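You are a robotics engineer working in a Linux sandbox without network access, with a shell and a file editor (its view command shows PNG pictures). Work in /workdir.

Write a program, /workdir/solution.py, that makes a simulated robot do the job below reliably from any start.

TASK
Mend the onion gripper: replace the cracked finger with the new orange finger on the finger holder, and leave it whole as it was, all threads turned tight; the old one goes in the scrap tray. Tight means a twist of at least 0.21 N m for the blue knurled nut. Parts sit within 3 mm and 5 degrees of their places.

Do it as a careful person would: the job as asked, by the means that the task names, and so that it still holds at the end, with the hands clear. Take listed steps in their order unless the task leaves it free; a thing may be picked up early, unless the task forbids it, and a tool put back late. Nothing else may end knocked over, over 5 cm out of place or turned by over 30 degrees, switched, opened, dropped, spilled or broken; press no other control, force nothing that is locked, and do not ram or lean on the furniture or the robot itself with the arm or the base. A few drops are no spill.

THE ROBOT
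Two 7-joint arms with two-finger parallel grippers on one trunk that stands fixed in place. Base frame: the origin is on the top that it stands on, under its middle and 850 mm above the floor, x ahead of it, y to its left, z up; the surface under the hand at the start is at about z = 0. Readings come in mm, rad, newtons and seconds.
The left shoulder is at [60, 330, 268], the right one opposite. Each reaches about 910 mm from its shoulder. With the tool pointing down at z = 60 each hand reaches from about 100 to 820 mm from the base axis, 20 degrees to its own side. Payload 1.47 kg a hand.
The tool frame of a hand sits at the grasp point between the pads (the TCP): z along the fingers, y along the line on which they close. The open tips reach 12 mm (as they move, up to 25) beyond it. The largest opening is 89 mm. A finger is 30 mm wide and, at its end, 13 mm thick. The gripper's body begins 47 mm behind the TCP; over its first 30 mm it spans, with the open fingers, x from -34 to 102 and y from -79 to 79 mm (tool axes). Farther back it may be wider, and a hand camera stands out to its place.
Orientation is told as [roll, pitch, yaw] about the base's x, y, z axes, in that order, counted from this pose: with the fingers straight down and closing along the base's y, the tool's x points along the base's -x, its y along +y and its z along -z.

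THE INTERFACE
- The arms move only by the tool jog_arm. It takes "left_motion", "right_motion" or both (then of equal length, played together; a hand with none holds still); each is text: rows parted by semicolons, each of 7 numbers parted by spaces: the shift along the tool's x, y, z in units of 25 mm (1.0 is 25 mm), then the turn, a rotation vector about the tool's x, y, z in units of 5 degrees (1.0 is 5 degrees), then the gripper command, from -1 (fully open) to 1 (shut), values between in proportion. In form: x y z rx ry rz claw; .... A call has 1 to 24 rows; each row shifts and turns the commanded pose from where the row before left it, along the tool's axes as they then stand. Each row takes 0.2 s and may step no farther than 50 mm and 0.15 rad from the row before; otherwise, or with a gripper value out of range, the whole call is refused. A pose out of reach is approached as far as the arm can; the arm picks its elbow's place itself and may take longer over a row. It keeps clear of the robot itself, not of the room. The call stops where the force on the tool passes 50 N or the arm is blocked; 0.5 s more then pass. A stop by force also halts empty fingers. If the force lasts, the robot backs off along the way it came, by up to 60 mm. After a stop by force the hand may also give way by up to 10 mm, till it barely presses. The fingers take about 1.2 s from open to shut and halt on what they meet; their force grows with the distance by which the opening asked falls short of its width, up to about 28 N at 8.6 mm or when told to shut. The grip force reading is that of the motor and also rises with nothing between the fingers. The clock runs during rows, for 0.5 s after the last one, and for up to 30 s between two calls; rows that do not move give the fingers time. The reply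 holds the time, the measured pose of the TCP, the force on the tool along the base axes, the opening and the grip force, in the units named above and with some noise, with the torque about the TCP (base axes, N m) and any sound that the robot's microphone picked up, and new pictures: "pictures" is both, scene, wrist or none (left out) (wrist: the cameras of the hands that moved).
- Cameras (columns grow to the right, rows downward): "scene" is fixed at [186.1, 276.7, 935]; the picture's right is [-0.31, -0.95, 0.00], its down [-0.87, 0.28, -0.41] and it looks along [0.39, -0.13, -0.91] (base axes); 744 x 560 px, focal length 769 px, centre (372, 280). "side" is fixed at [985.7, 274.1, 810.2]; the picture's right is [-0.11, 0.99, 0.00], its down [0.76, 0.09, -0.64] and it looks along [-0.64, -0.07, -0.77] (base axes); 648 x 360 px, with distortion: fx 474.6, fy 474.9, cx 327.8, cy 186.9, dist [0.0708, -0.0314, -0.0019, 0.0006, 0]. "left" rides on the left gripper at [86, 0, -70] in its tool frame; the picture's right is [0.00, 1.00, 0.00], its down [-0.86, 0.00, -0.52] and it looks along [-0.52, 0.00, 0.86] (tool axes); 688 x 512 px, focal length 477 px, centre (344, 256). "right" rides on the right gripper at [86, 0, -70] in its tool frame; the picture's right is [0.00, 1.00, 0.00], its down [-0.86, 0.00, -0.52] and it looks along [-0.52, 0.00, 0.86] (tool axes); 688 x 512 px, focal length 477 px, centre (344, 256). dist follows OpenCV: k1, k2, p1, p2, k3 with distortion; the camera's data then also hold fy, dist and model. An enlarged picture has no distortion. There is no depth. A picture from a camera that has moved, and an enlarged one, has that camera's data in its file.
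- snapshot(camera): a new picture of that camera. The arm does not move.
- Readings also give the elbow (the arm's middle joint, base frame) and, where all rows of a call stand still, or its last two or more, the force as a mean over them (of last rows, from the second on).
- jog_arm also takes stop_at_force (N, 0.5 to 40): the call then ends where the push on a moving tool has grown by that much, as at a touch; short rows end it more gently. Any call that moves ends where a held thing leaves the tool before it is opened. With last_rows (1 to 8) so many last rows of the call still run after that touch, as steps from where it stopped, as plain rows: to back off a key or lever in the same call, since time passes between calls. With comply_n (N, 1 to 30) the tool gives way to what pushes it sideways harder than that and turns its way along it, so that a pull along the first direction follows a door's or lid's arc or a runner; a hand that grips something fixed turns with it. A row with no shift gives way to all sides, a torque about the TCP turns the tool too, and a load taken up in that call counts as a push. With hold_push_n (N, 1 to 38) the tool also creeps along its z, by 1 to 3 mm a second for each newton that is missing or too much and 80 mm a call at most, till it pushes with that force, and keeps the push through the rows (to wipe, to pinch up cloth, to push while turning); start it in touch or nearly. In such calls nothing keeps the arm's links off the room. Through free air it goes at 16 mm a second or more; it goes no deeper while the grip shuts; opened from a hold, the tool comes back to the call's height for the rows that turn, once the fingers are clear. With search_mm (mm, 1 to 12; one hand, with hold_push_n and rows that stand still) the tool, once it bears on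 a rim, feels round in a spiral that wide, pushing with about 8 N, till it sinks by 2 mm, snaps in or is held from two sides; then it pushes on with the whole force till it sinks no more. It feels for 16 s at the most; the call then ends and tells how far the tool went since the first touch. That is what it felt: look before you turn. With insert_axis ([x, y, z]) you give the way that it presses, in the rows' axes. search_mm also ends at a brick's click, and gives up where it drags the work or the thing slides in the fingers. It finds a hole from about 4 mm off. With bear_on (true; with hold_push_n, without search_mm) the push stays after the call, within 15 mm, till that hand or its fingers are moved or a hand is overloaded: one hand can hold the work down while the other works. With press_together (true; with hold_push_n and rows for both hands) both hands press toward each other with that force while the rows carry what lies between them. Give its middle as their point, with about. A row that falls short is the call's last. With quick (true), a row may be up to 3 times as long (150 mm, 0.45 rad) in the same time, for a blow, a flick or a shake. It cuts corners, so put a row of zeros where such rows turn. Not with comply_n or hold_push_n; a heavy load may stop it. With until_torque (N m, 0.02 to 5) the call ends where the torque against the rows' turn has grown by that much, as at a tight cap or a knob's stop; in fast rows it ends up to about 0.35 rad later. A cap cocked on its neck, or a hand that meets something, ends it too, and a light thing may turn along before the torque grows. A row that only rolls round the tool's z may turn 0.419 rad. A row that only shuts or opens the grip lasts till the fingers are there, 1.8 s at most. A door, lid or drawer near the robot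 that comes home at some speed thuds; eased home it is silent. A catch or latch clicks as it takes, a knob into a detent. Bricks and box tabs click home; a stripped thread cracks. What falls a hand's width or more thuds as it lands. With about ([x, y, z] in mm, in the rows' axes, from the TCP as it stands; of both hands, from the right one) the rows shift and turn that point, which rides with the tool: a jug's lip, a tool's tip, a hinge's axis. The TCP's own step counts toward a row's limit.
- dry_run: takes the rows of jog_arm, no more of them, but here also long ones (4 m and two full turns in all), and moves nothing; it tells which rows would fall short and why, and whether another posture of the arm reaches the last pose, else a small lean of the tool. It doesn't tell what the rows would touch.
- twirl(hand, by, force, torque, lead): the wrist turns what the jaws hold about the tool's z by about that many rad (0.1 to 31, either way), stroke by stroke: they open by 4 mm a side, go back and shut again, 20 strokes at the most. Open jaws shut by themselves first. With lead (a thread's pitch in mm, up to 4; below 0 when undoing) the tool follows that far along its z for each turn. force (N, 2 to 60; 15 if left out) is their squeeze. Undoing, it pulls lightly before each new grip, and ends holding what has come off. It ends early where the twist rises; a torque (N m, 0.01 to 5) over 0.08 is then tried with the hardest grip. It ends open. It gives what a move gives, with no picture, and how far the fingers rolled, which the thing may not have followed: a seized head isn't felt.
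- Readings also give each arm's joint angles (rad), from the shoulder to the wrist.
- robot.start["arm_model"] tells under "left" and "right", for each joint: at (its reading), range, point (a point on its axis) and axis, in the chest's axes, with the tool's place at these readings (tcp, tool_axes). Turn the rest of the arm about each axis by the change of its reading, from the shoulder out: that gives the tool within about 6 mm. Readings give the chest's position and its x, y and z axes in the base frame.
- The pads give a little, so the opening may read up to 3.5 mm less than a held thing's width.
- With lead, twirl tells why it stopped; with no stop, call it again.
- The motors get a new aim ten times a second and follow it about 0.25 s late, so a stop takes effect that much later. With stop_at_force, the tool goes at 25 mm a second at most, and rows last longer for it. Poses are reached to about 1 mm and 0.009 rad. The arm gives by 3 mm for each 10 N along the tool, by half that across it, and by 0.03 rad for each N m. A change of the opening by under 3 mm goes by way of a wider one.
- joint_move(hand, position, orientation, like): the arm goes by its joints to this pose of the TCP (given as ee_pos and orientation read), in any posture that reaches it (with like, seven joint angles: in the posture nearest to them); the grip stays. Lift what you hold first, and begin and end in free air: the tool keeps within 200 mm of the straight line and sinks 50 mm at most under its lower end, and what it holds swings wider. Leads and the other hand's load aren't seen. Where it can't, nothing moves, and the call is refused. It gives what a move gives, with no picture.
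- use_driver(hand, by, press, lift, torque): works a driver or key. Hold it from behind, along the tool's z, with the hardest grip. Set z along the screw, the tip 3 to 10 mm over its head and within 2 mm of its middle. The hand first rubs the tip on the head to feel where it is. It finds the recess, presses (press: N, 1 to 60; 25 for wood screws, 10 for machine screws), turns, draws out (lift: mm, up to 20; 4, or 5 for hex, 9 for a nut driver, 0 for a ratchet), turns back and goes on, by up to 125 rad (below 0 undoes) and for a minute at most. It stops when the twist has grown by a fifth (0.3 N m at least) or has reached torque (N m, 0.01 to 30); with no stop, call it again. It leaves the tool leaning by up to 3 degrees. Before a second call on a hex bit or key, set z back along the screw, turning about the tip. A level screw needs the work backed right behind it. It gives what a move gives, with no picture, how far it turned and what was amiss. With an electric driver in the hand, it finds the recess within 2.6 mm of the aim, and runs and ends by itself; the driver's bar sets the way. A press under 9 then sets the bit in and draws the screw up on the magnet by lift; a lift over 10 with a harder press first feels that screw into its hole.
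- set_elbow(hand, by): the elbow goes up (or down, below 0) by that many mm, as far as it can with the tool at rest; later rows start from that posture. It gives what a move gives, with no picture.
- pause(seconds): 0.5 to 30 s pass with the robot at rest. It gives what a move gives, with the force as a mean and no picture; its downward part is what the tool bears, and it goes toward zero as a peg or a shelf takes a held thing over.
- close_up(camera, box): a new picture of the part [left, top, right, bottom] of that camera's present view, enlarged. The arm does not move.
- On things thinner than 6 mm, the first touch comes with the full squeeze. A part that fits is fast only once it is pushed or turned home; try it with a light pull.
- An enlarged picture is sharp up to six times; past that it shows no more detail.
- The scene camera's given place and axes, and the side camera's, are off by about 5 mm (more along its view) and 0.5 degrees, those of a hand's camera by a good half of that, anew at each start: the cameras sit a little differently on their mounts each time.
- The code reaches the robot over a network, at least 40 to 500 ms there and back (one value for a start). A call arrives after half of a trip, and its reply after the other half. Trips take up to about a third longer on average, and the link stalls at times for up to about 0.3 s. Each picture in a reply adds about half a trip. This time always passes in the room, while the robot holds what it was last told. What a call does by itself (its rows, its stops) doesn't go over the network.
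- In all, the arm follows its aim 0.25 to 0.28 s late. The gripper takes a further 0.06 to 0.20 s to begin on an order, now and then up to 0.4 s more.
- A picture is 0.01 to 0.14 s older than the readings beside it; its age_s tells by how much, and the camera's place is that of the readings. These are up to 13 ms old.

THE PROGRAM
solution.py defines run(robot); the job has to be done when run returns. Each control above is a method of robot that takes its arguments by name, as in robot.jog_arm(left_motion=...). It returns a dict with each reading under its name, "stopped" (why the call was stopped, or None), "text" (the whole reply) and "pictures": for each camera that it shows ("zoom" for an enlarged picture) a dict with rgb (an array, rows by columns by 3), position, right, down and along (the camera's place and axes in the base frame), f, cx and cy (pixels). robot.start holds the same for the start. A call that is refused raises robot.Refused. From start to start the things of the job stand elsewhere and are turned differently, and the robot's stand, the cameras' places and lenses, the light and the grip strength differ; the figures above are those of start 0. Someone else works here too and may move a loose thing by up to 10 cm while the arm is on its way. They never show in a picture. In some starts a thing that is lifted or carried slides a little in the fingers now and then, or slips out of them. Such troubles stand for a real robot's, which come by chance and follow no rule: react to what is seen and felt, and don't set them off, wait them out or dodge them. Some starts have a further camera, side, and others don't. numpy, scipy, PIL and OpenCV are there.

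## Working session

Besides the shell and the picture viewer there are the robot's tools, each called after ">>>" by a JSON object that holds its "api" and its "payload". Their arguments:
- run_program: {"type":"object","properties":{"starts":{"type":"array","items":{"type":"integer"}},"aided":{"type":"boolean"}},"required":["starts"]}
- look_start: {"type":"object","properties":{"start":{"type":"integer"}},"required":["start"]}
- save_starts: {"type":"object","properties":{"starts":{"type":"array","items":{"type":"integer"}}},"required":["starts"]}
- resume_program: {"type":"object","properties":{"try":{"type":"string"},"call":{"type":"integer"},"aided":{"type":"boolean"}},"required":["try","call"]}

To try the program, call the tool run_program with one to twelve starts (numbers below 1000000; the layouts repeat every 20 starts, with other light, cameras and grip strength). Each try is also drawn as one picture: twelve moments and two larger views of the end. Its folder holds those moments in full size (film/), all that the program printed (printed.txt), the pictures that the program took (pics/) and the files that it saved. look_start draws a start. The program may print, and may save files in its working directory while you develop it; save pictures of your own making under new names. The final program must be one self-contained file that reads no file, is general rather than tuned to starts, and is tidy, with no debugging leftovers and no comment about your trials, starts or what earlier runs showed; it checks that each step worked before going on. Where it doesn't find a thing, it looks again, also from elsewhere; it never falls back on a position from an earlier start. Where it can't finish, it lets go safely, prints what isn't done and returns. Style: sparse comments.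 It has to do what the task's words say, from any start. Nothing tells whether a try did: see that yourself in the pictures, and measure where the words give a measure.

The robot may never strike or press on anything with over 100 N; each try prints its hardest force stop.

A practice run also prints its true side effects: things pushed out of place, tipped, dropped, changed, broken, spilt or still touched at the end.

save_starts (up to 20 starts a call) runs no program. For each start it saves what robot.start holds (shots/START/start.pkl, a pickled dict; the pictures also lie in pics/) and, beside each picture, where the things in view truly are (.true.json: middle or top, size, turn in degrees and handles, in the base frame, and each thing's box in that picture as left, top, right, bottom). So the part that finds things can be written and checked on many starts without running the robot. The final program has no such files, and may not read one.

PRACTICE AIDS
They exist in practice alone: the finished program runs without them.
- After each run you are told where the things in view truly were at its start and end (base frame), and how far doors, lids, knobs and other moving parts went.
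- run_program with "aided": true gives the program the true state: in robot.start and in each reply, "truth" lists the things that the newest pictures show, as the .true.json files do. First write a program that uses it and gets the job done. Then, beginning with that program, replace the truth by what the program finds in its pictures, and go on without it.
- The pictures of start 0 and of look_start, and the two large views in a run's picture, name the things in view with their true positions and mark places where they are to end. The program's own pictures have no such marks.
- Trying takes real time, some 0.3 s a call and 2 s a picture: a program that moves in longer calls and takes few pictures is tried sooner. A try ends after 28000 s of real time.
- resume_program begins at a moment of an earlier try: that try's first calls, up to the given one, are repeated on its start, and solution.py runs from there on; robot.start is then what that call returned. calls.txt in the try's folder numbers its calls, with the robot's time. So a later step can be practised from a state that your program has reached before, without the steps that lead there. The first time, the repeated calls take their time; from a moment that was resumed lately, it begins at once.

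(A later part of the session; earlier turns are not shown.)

>>> {"api": "run_program", "payload": {"starts": [100,101,102,103,104,105,106,107,108,309], "aided": true}}

```text
start 100: the program ran to its end; ended at 927 s after 290 calls; force stops 0; side effects: grip worn on the floor; grip worn was dropped, not set down; picture: runs/041_start100/film.png
truly, at the start (base frame, mm): onion gripper middle [537.0, 365.0, 77.0], turned 161.0 degrees; orange finger middle [531.0, 350.0, 76.0], turned 161.0 degrees; orange finger middle [575.0, 371.0, 76.0], turned -109.0 degrees; orange finger middle [510.0, 393.0, 76.0], turned -109.0 degrees; orange finger middle [435.0, 195.0, 62.0], turned 70.0 degrees; round cover middle [542.0, 382.0, 132.0], turned 161.0 degrees; blue knurled nut middle [543.0, 382.0, 149.0], turned 161.0 degrees; cracked finger middle [554.0, 414.0, 76.0], turned 161.0 degrees; grip scrap top [594.0, 69.0, 4.0], turned 69.0 degrees; onion middle [250.0, 20.0, 31.0], turned 0.0 degrees; onion middle [258.0, 417.0, 31.0], turned 0.0 degrees; onion middle [266.0, 496.0, 36.0], turned 0.0 degrees; finger holder middle [435.0, 195.0, 47.0], turned 70.0 degrees
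truly, at the end (base frame, mm): onion gripper middle [537.0, 366.0, 77.0], turned 161.0 degrees; orange finger middle [531.0, 350.0, 76.0], turned 161.0 degrees; orange finger middle [574.0, 372.0, 76.0], turned -109.0 degrees; orange finger middle [510.0, 393.0, 76.0], turned -109.0 degrees; orange finger middle [435.0, 195.0, 62.0], turned 70.0 degrees; round cover middle [662.0, 240.0, 9.0], turned -147.0 degrees; blue knurled nut middle [543.0, 214.0, 8.0], turned -69.0 degrees; grip scrap top [594.0, 69.0, 4.0], turned 69.0 degrees; onion middle [179.0, -620.0, 36.0], turned 0.0 degrees; onion middle [240.0, -310.0, 36.0], turned 0.0 degrees; onion middle [250.0, 20.0, 31.0], turned 0.0 degrees; onion middle [40.0, -470.0, 36.0], turned 0.0 degrees; blemished onion middle [80.0, -139.0, 32.0], turned 0.0 degrees
Looking again: the cover slipped out of the jaws.
Looking again: the cracked finger slipped out of the jaws.
Stopped: the cracked finger was not found. Not done: scrap the cracked finger, fit the new finger, put the cover back, screw the nut on, tighten the nut.

start 101: the program ran to its end; ended at 680 s after 414 calls; force stops 0; side effects: none; picture: runs/041_start101/film.png
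truly, at the start (base frame, mm): onion gripper middle [456.0, 298.0, 77.0], turned 171.0 degrees; orange finger middle [454.0, 281.0, 76.0], turned 171.0 degrees; orange finger middle [493.0, 310.0, 76.0], turned -99.0 degrees; orange finger middle [425.0, 320.0, 76.0], turned -99.0 degrees; orange finger middle [475.0, 81.0, 62.0], turned 59.0 degrees; round cover middle [459.0, 315.0, 132.0], turned 172.0 degrees; blue knurled nut middle [459.0, 315.0, 149.0], turned 171.0 degrees; cracked finger middle [464.0, 348.0, 76.0], turned 171.0 degrees; grip scrap top [589.0, 128.0, 4.0], turned 89.0 degrees; finger holder middle [475.0, 81.0, 47.0], turned 59.0 degrees; onion middle [216.0, 446.0, 36.0], turned 0.0 degrees; scrap tray middle [589.0, 128.0, 13.0], turned 89.0 degrees; onion middle [208.0, 367.0, 31.0], turned 0.0 degrees; onion middle [200.0, -30.0, 31.0], turned 0.0 degrees; onion middle [74.0, 460.0, 33.0], turned 0.0 degrees; onion middle [215.0, 824.0, 37.0], turned 0.0 degrees
truly, at the end (base frame, mm): onion gripper middle [456.0, 298.0, 77.0], turned 172.0 degrees; orange finger middle [454.0, 281.0, 76.0], turned 172.0 degrees; orange finger middle [492.0, 310.0, 76.0], turned -98.0 degrees; orange finger middle [425.0, 320.0, 76.0], turned -98.0 degrees; orange finger middle [463.0, 349.0, 76.0], turned 172.0 degrees; round cover middle [458.0, 316.0, 132.0], turned 172.0 degrees; blue knurled nut middle [458.0, 315.0, 149.0], turned -91.0 degrees; cracked finger middle [588.0, 128.0, 11.0], turned -2.0 degrees; grip scrap top [589.0, 128.0, 4.0], turned 89.0 degrees; finger holder middle [475.0, 81.0, 47.0], turned 59.0 degrees; scrap tray middle [589.0, 128.0, 13.0], turned 89.0 degrees; onion middle [208.0, 367.0, 31.0], turned 0.0 degrees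; onion middle [216.0, 446.0, 36.0], turned 0.0 degrees; onion middle [190.0, -360.0, 36.0], turned 0.0 degrees; onion middle [129.0, -670.0, 36.0], turned 0.0 degrees
Looking again: the new finger slipped out of the jaws.
Looking again: the nut slipped out of the jaws.
The onion gripper is mended.

start 102: the program ran to its end; ended at 975 s after 540 calls; force stops 0; side effects: none; picture: runs/041_start102/film.png
truly, at the start (base frame, mm): onion gripper middle [480.0, 361.0, 77.0], turned -177.0 degrees; orange finger middle [481.0, 345.0, 76.0], turned -177.0 degrees; orange finger middle [513.0, 381.0, 76.0], turned -87.0 degrees; orange finger middle [445.0, 377.0, 76.0], turned -87.0 degrees; orange finger middle [583.0, 193.0, 62.0], turned 51.0 degrees; round cover middle [479.0, 379.0, 132.0], turned -177.0 degrees; blue knurled nut middle [479.0, 379.0, 149.0], turned -177.0 degrees; cracked finger middle [477.0, 412.0, 76.0], turned -177.0 degrees; grip scrap top [620.0, 353.0, 4.0], turned 95.0 degrees; onion middle [250.0, 20.0, 31.0], turned 0.0 degrees; onion middle [258.0, 417.0, 31.0], turned 0.0 degrees; finger holder middle [583.0, 193.0, 47.0], turned 51.0 degrees; onion middle [266.0, 496.0, 36.0], turned 0.0 degrees; scrap tray middle [620.0, 353.0, 13.0], turned 95.0 degrees
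truly, at the end (base frame, mm): onion gripper middle [480.0, 361.0, 77.0], turned -176.0 degrees; orange finger middle [481.0, 345.0, 76.0], turned -176.0 degrees; orange finger middle [513.0, 381.0, 76.0], turned -86.0 degrees; orange finger middle [445.0, 377.0, 76.0], turned -86.0 degrees; orange finger middle [476.0, 413.0, 76.0], turned -177.0 degrees; round cover middle [479.0, 379.0, 132.0], turned -164.0 degrees; blue knurled nut middle [479.0, 379.0, 149.0], turned -53.0 degrees; cracked finger middle [621.0, 356.0, 11.0], turned 4.0 degrees; grip scrap top [620.0, 353.0, 4.0], turned 95.0 degrees; scrap tray middle [620.0, 353.0, 13.0], turned 95.0 degrees; finger holder middle [583.0, 193.0, 47.0], turned 51.0 degrees; onion middle [247.0, 444.0, 31.0], turned 18.0 degrees; onion middle [263.0, 516.0, 36.0], turned -8.0 degrees; onion middle [179.0, -620.0, 36.0], turned 0.0 degrees; onion middle [240.0, -310.0, 36.0], turned 0.0 degrees; onion middle [40.0, -470.0, 36.0], turned 0.0 degrees
Looking again: the nut slipped out of the jaws.
Looking again: the cover slipped out of the jaws.
Looking again: the nut slipped out of the jaws.
The onion gripper is mended.

start 103: the program ran to its end; ended at 810 s after 444 calls; force stops 0; side effects: none; picture: runs/041_start103/film.png
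truly, at the start (base frame, mm): onion gripper middle [551.0, 359.0, 77.0], turned -176.0 degrees; orange finger middle [552.0, 343.0, 76.0], turned -176.0 degrees; orange finger middle [584.0, 379.0, 76.0], turned -86.0 degrees; orange finger middle [516.0, 374.0, 76.0], turned -86.0 degrees; orange finger middle [500.0, 155.0, 62.0], turned 86.0 degrees; round cover middle [549.0, 376.0, 132.0], turned -175.0 degrees; blue knurled nut middle [550.0, 376.0, 149.0], turned -176.0 degrees; cracked finger middle [547.0, 410.0, 76.0], turned -176.0 degrees; grip scrap top [547.0, 18.0, 4.0], turned 120.0 degrees; onion middle [250.0, 20.0, 31.0], turned 0.0 degrees; finger holder middle [500.0, 155.0, 47.0], turned 86.0 degrees; scrap tray middle [547.0, 18.0, 13.0], turned 120.0 degrees; onion middle [258.0, 417.0, 31.0], turned 0.0 degrees; onion middle [266.0, 496.0, 36.0], turned 0.0 degrees; onion middle [124.0, 510.0, 33.0], turned 0.0 degrees
truly, at the end (base frame, mm): onion gripper middle [551.0, 359.0, 77.0], turned -175.0 degrees; orange finger middle [552.0, 343.0, 76.0], turned -175.0 degrees; orange finger middle [583.0, 379.0, 76.0], turned -85.0 degrees; orange finger middle [515.0, 374.0, 76.0], turned -85.0 degrees; orange finger middle [547.0, 411.0, 76.0], turned -176.0 degrees; round cover middle [550.0, 377.0, 132.0], turned -175.0 degrees; blue knurled nut middle [549.0, 377.0, 149.0], turned 49.0 degrees; cracked finger middle [542.0, 25.0, 11.0], turned 29.0 degrees; grip scrap top [547.0, 18.0, 4.0], turned 120.0 degrees; finger holder middle [500.0, 155.0, 47.0], turned 86.0 degrees; onion middle [179.0, -620.0, 36.0], turned 0.0 degrees; onion middle [258.0, 417.0, 31.0], turned 0.0 degrees; onion middle [240.0, -310.0, 36.0], turned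 0.0 degrees; onion middle [266.0, 496.0, 36.0], turned 0.0 degrees; onion middle [40.0, -470.0, 36.0], turned 0.0 degrees; scrap tray middle [547.0, 18.0, 13.0], turned 120.0 degrees
Looking again: the nut slipped out of the jaws.
The onion gripper is mended.

start 104: the program ran to its end; ended at 599 s after 288 calls; force stops 0; side effects: none; picture: runs/041_start104/film.png
truly, at the start (base frame, mm): onion gripper middle [503.0, 354.0, 77.0], turned -172.0 degrees; orange finger middle [505.0, 338.0, 76.0], turned -172.0 degrees; orange finger middle [534.0, 376.0, 76.0], turned -82.0 degrees; orange finger middle [467.0, 366.0, 76.0], turned -82.0 degrees; orange finger middle [472.0, 210.0, 62.0], turned 79.0 degrees; round cover middle [500.0, 371.0, 132.0], turned -172.0 degrees; blue knurled nut middle [500.0, 371.0, 149.0], turned -172.0 degrees; cracked finger middle [496.0, 405.0, 76.0], turned -172.0 degrees; grip scrap top [531.0, 57.0, 4.0], turned 72.0 degrees; onion middle [266.0, 496.0, 36.0], turned 0.0 degrees; onion middle [258.0, 417.0, 31.0], turned 0.0 degrees; scrap tray middle [531.0, 57.0, 13.0], turned 72.0 degrees; finger holder middle [472.0, 210.0, 47.0], turned 79.0 degrees; onion middle [250.0, 20.0, 31.0], turned 0.0 degrees; onion middle [124.0, 510.0, 33.0], turned 0.0 degrees
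truly, at the end (base frame, mm): onion gripper middle [503.0, 354.0, 77.0], turned -172.0 degrees; orange finger middle [505.0, 337.0, 76.0], turned -172.0 degrees; orange finger middle [534.0, 376.0, 76.0], turned -82.0 degrees; orange finger middle [467.0, 366.0, 76.0], turned -82.0 degrees; orange finger middle [472.0, 210.0, 62.0], turned 79.0 degrees; round cover middle [660.0, 339.0, 9.0], turned 161.0 degrees; blue knurled nut middle [582.0, 220.0, 8.0], turned 107.0 degrees; cracked finger middle [466.0, 133.0, 12.0], turned 36.0 degrees; grip scrap top [531.0, 57.0, 4.0], turned 72.0 degrees; onion middle [250.0, 20.0, 31.0], turned 0.0 degrees; onion middle [179.0, -620.0, 36.0], turned 0.0 degrees; finger holder middle [472.0, 210.0, 47.0], turned 79.0 degrees; scrap tray middle [531.0, 57.0, 13.0], turned 72.0 degrees; onion middle [240.0, -310.0, 36.0], turned 0.0 degrees; onion middle [40.0, -470.0, 36.0], turned 0.0 degrees
Looking again: the cover slipped out of the jaws.
Looking again: the cracked finger slipped out of the jaws.
Stopped: the cracked finger could not be laid in the tray. Not done: scrap the cracked finger, fit the new finger, put the cover back, screw the nut on, tighten the nut.

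start 105: the program ran to its end; ended at 780 s after 404 calls; force stops 0; side effects: none; picture: runs/041_start105/film.png
truly, at the start (base frame, mm): onion gripper middle [573.0, 380.0, 77.0], turned 177.0 degrees; orange finger middle [572.0, 363.0, 76.0], turned 177.0 degrees; orange finger middle [608.0, 395.0, 76.0], turned -93.0 degrees; orange finger middle [540.0, 399.0, 76.0], turned -93.0 degrees; orange finger middle [518.0, 140.0, 62.0], turned 69.0 degrees; round cover middle [574.0, 397.0, 132.0], turned 177.0 degrees; blue knurled nut middle [574.0, 397.0, 149.0], turned 177.0 degrees; cracked finger middle [576.0, 431.0, 76.0], turned 177.0 degrees; grip scrap top [640.0, 142.0, 4.0], turned 84.0 degrees; onion middle [266.0, 496.0, 36.0], turned 0.0 degrees; finger holder middle [518.0, 140.0, 47.0], turned 69.0 degrees; onion middle [258.0, 417.0, 31.0], turned 0.0 degrees; onion middle [124.0, 510.0, 33.0], turned 0.0 degrees; scrap tray middle [640.0, 142.0, 13.0], turned 84.0 degrees; onion middle [250.0, 20.0, 31.0], turned 0.0 degrees
truly, at the end (base frame, mm): onion gripper middle [573.0, 380.0, 77.0], turned 177.0 degrees; orange finger middle [572.0, 363.0, 76.0], turned 177.0 degrees; orange finger middle [608.0, 395.0, 76.0], turned -93.0 degrees; orange finger middle [540.0, 399.0, 76.0], turned -93.0 degrees; orange finger middle [576.0, 432.0, 76.0], turned 177.0 degrees; round cover middle [574.0, 397.0, 132.0], turned 178.0 degrees; blue knurled nut middle [574.0, 397.0, 149.0], turned 103.0 degrees; cracked finger middle [641.0, 139.0, 11.0], turned 175.0 degrees; grip scrap top [640.0, 142.0, 4.0], turned 84.0 degrees; finger holder middle [518.0, 140.0, 47.0], turned 69.0 degrees; onion middle [266.0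, 496.0, 36.0], turned 0.0 degrees; onion middle [258.0, 417.0, 31.0], turned 0.0 degrees; onion middle [179.0, -620.0, 36.0], turned 0.0 degrees; scrap tray middle [640.0, 142.0, 13.0], turned 84.0 degrees; onion middle [240.0, -310.0, 36.0], turned 0.0 degrees; onion middle [40.0, -470.0, 36.0], turned 0.0 degrees
Looking again: the cover slipped out of the jaws.
Looking again: the cracked finger slipped out of the jaws.
The onion gripper is mended.

start 106: the program ran to its end; ended at 636 s after 376 calls; force stops 0; side effects: none; picture: runs/041_start106/film.png
truly, at the start (base frame, mm): onion gripper middle [475.0, 350.0, 77.0], turned 170.0 degrees; orange finger middle [472.0, 333.0, 76.0], turned 170.0 degrees; orange finger middle [512.0, 361.0, 76.0], turned -100.0 degrees; orange finger middle [445.0, 372.0, 76.0], turned -100.0 degrees; orange finger middle [503.0, 141.0, 62.0], turned 103.0 degrees; round cover middle [478.0, 367.0, 132.0], turned 170.0 degrees; blue knurled nut middle [478.0, 367.0, 149.0], turned 170.0 degrees; cracked finger middle [484.0, 400.0, 76.0], turned 170.0 degrees; grip scrap top [597.0, -16.0, 4.0], turned 72.0 degrees; onion middle [266.0, 496.0, 36.0], turned 0.0 degrees; onion middle [250.0, 20.0, 31.0], turned 0.0 degrees; onion middle [258.0, 417.0, 31.0], turned 0.0 degrees; finger holder middle [503.0, 141.0, 47.0], turned 103.0 degrees; onion middle [124.0, 510.0, 33.0], turned 0.0 degrees; scrap tray middle [597.0, -16.0, 13.0], turned 72.0 degrees
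truly, at the end (base frame, mm): onion gripper middle [475.0, 350.0, 77.0], turned 171.0 degrees; orange finger middle [472.0, 334.0, 76.0], turned 171.0 degrees; orange finger middle [511.0, 362.0, 76.0], turned -99.0 degrees; orange finger middle [444.0, 373.0, 76.0], turned -99.0 degrees; orange finger middle [483.0, 401.0, 76.0], turned 171.0 degrees; round cover middle [477.0, 368.0, 132.0], turned 171.0 degrees; blue knurled nut middle [478.0, 367.0, 149.0], turned -155.0 degrees; cracked finger middle [597.0, -11.0, 11.0], turned -15.0 degrees; grip scrap top [597.0, -16.0, 4.0], turned 72.0 degrees; onion middle [258.0, 417.0, 31.0], turned 0.0 degrees; onion middle [266.0, 496.0, 36.0], turned 0.0 degrees; finger holder middle [503.0, 141.0, 47.0], turned 103.0 degrees; onion middle [179.0, -620.0, 36.0], turned 0.0 degrees; onion middle [240.0, -310.0, 36.0], turned 0.0 degrees; onion middle [124.0, 510.0, 33.0], turned 0.0 degrees; onion middle [40.0, -470.0, 36.0], turned 0.0 degrees
Looking again: the cover slipped out of the jaws.
The onion gripper is mended.

start 107: the program ran to its end; ended at 692 s after 400 calls; force stops 0; side effects: none; picture: runs/041_start107/film.png
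truly, at the start (base frame, mm): onion gripper middle [514.0, 364.0, 77.0], turned 164.0 degrees; orange finger middle [510.0, 348.0, 76.0], turned 164.0 degrees; orange finger middle [552.0, 371.0, 76.0], turned -106.0 degrees; orange finger middle [486.0, 390.0, 76.0], turned -106.0 degrees; orange finger middle [511.0, 122.0, 62.0], turned 130.0 degrees; round cover middle [519.0, 381.0, 132.0], turned 164.0 degrees; blue knurled nut middle [519.0, 381.0, 149.0], turned 164.0 degrees; cracked finger middle [528.0, 413.0, 76.0], turned 164.0 degrees; grip scrap top [615.0, 29.0, 4.0], turned 97.0 degrees; onion middle [266.0, 496.0, 36.0], turned 0.0 degrees; onion middle [258.0, 417.0, 31.0], turned 0.0 degrees; onion middle [250.0, 20.0, 31.0], turned 0.0 degrees; finger holder middle [511.0, 122.0, 47.0], turned 130.0 degrees; onion middle [124.0, 510.0, 33.0], turned 0.0 degrees
truly, at the end (base frame, mm): onion gripper middle [514.0, 365.0, 77.0], turned 165.0 degrees; orange finger middle [509.0, 349.0, 76.0], turned 165.0 degrees; orange finger middle [551.0, 372.0, 76.0], turned -105.0 degrees; orange finger middle [485.0, 390.0, 76.0], turned -105.0 degrees; orange finger middle [527.0, 415.0, 76.0], turned 164.0 degrees; round cover middle [518.0, 382.0, 132.0], turned 138.0 degrees; blue knurled nut middle [518.0, 381.0, 149.0], turned 59.0 degrees; cracked finger middle [615.0, 33.0, 11.0], turned 6.0 degrees; grip scrap top [615.0, 29.0, 4.0], turned 97.0 degrees; onion middle [258.0, 417.0, 31.0], turned 0.0 degrees; onion middle [266.0, 496.0, 36.0], turned 0.0 degrees; finger holder middle [511.0, 122.0, 47.0], turned 130.0 degrees; onion middle [179.0, -620.0, 36.0], turned 0.0 degrees; onion middle [240.0, -310.0, 36.0], turned 0.0 degrees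; onion middle [40.0, -470.0, 36.0], turned 0.0 degrees; onion middle [124.0, 510.0, 33.0], turned 0.0 degrees
Looking again: the cover slipped out of the jaws.
The onion gripper is mended.

start 108: the program ran to its end; ended at 643 s after 354 calls; force stops 0; side effects: none; picture: runs/041_start108/film.png
truly, at the start (base frame, mm): onion gripper middle [557.0, 364.0, 77.0], turned 162.0 degrees; orange finger middle [552.0, 348.0, 76.0], turned 162.0 degrees; orange finger middle [595.0, 370.0, 76.0], turned -108.0 degrees; orange finger middle [531.0, 392.0, 76.0], turned -108.0 degrees; orange finger middle [575.0, 233.0, 62.0], turned 92.0 degrees; round cover middle [563.0, 381.0, 132.0], turned 162.0 degrees; blue knurled nut middle [563.0, 381.0, 149.0], turned 162.0 degrees; cracked finger middle [574.0, 413.0, 76.0], turned 162.0 degrees; grip scrap top [599.0, 104.0, 4.0], turned 64.0 degrees; onion middle [266.0, 496.0, 36.0], turned 0.0 degrees; onion middle [250.0, 20.0, 31.0], turned 0.0 degrees; onion middle [258.0, 417.0, 31.0], turned 0.0 degrees; onion middle [124.0, 510.0, 33.0], turned 0.0 degrees; scrap tray middle [599.0, 104.0, 13.0], turned 64.0 degrees; finger holder middle [575.0, 233.0, 47.0], turned 92.0 degrees
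truly, at the end (base frame, mm): onion gripper middle [557.0, 365.0, 77.0], turned 162.0 degrees; orange finger middle [552.0, 349.0, 76.0], turned 162.0 degrees; orange finger middle [595.0, 371.0, 76.0], turned -108.0 degrees; orange finger middle [530.0, 393.0, 76.0], turned -108.0 degrees; orange finger middle [573.0, 415.0, 76.0], turned 162.0 degrees; round cover middle [562.0, 381.0, 132.0], turned 162.0 degrees; blue knurled nut middle [562.0, 382.0, 149.0], turned -36.0 degrees; cracked finger middle [603.0, 108.0, 11.0], turned -27.0 degrees; grip scrap top [599.0, 104.0, 4.0], turned 64.0 degrees; finger holder middle [575.0, 233.0, 47.0], turned 92.0 degrees; scrap tray middle [599.0, 104.0, 13.0], turned 64.0 degrees; onion middle [179.0, -620.0, 36.0], turned 0.0 degrees; onion middle [240.0, -310.0, 36.0], turned 0.0 degrees; onion middle [258.0, 417.0, 31.0], turned 0.0 degrees; onion middle [266.0, 496.0, 36.0], turned 0.0 degrees; onion middle [40.0, -470.0, 36.0], turned 0.0 degrees
The onion gripper is mended.

start 309: the program ran to its end; ended at 709 s after 343 calls; force stops 0; side effects: grip nut on the floor; picture: runs/041_start309/film.png
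truly, at the start (base frame, mm): onion gripper middle [509.0, 353.0, 77.0], turned 166.0 degrees; orange finger middle [505.0, 337.0, 76.0], turned 166.0 degrees; orange finger middle [546.0, 362.0, 76.0], turned -104.0 degrees; orange finger middle [480.0, 378.0, 76.0], turned -104.0 degrees; orange finger middle [502.0, 181.0, 62.0], turned 98.0 degrees; round cover middle [513.0, 370.0, 132.0], turned 166.0 degrees; blue knurled nut middle [513.0, 370.0, 149.0], turned 166.0 degrees; cracked finger middle [521.0, 403.0, 76.0], turned 166.0 degrees; grip scrap top [644.0, 66.0, 4.0], turned 93.0 degrees; onion middle [266.0, 496.0, 36.0], turned 0.0 degrees; onion middle [250.0, 20.0, 31.0], turned 0.0 degrees; finger holder middle [502.0, 181.0, 47.0], turned 98.0 degrees; onion middle [258.0, 417.0, 31.0], turned 0.0 degrees; onion middle [124.0, 510.0, 33.0], turned 0.0 degrees; scrap tray middle [644.0, 66.0, 13.0], turned 93.0 degrees
truly, at the end (base frame, mm): onion gripper middle [509.0, 353.0, 77.0], turned 166.0 degrees; orange finger middle [505.0, 337.0, 76.0], turned 166.0 degrees; orange finger middle [546.0, 362.0, 76.0], turned -104.0 degrees; orange finger middle [480.0, 378.0, 76.0], turned -104.0 degrees; orange finger middle [522.0, 403.0, 76.0], turned 166.0 degrees; round cover middle [513.0, 370.0, 133.0], turned 170.0 degrees; blue knurled nut middle [748.0, 602.0, -842.0], turned -31.0 degrees; cracked finger middle [643.0, 72.0, 11.0], turned 3.0 degrees; grip scrap top [644.0, 66.0, 4.0], turned 93.0 degrees; scrap tray middle [644.0, 66.0, 13.0], turned 93.0 degrees; onion middle [179.0, -620.0, 36.0], turned 0.0 degrees; finger holder middle [502.0, 181.0, 47.0], turned 98.0 degrees; onion middle [240.0, -310.0, 36.0], turned 0.0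 degrees; onion middle [40.0, -470.0, 36.0], turned 0.0 degrees; onion middle [250.0, 20.0, 31.0], turned 0.0 degrees
Looking again: the nut slipped out of the jaws.
Stopped: the nut was not found. Not done: screw the nut on, tighten the nut.
```

```bash
cd /workdir; for s in 100 101 102 103 104 105 106 107 108 309; do echo "== $s"; grep -E "FORCED|PRINT|drag_out" runs/041_start$s/log.txt | cut -c1-150; done
```

```text
== 100
 255.9 #127    FORCED DROP of cover
 262.9 #128   PRINT Looking again: the cover slipped out of the jaws. 
 476.5 #226     FORCED DROP of cracked finger
 482.0 #227   PRINT Looking again: the cracked finger slipped out of the jaws. 
 881.3 #280  PRINT Stopped: the cracked finger was not found. Not done: scrap the cracked finger, fit the new finger, put the cover back, screw the nu
== 101
 310.2 #185    FORCED DROP of new finger
 315.0 #186   PRINT Looking again: the new finger slipped out of the jaws. 
 459.4 #286       FORCED DROP of nut
 464.7 #287   PRINT Looking again: the nut slipped out of the jaws. 
 679.5 #414  PRINT The onion gripper is mended. 
== 102
 163.9 #100    FORCED DROP of nut
 167.2 #101   PRINT Looking again: the nut slipped out of the jaws. 
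 573.1 #314      FORCED DROP of cover
 577.9 #315   PRINT Looking again: the cover slipped out of the jaws. 
 653.3 #361    FORCED DROP of nut
 657.3 #362   PRINT Looking again: the nut slipped out of the jaws. 
 975.1 #540  PRINT The onion gripper is mended. 
== 103
 445.9 #256   PRINT Looking again: the nut slipped out of the jaws. 
 809.7 #444  PRINT The onion gripper is mended. 
== 104
 202.3 #119    FORCED DROP of cover
 205.4 #120   PRINT Looking again: the cover slipped out of the jaws. 
 247.0 #150     FORCED DROP of cracked finger
 250.1 #151   PRINT Looking again: the cracked finger slipped out of the jaws. 
 535.6 #255  PRINT Stopped: the cracked finger could not be laid in the tray. Not done: scrap the cracked finger, fit the new finger, put the cover ba
== 105
 238.3 #126    FORCED DROP of cover
 245.9 #127   PRINT Looking again: the cover slipped out of the jaws. 
 348.9 #181     FORCED DROP of cracked finger
 353.5 #182   PRINT Looking again: the cracked finger slipped out of the jaws. 
 779.7 #404  PRINT The onion gripper is mended. 
== 106
 211.1 #123    FORCED DROP of cover
 214.8 #124   PRINT Looking again: the cover slipped out of the jaws. 
 635.6 #376  PRINT The onion gripper is mended. 
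== 107
 224.1 #128    FORCED DROP of cover
 227.8 #129   PRINT Looking again: the cover slipped out of the jaws. 
 691.3 #400  PRINT The onion gripper is mended. 
== 108
 643.1 #354  PRINT The onion gripper is mended. 
== 309
 451.0 #254       FORCED DROP of nut
 456.1 #255   PRINT Looking again: the nut slipped out of the jaws. 
 692.1 #334  PRINT Stopped: the nut was not found. Not done: screw the nut on, tighten the nut. Traceback (most recent call last):
```

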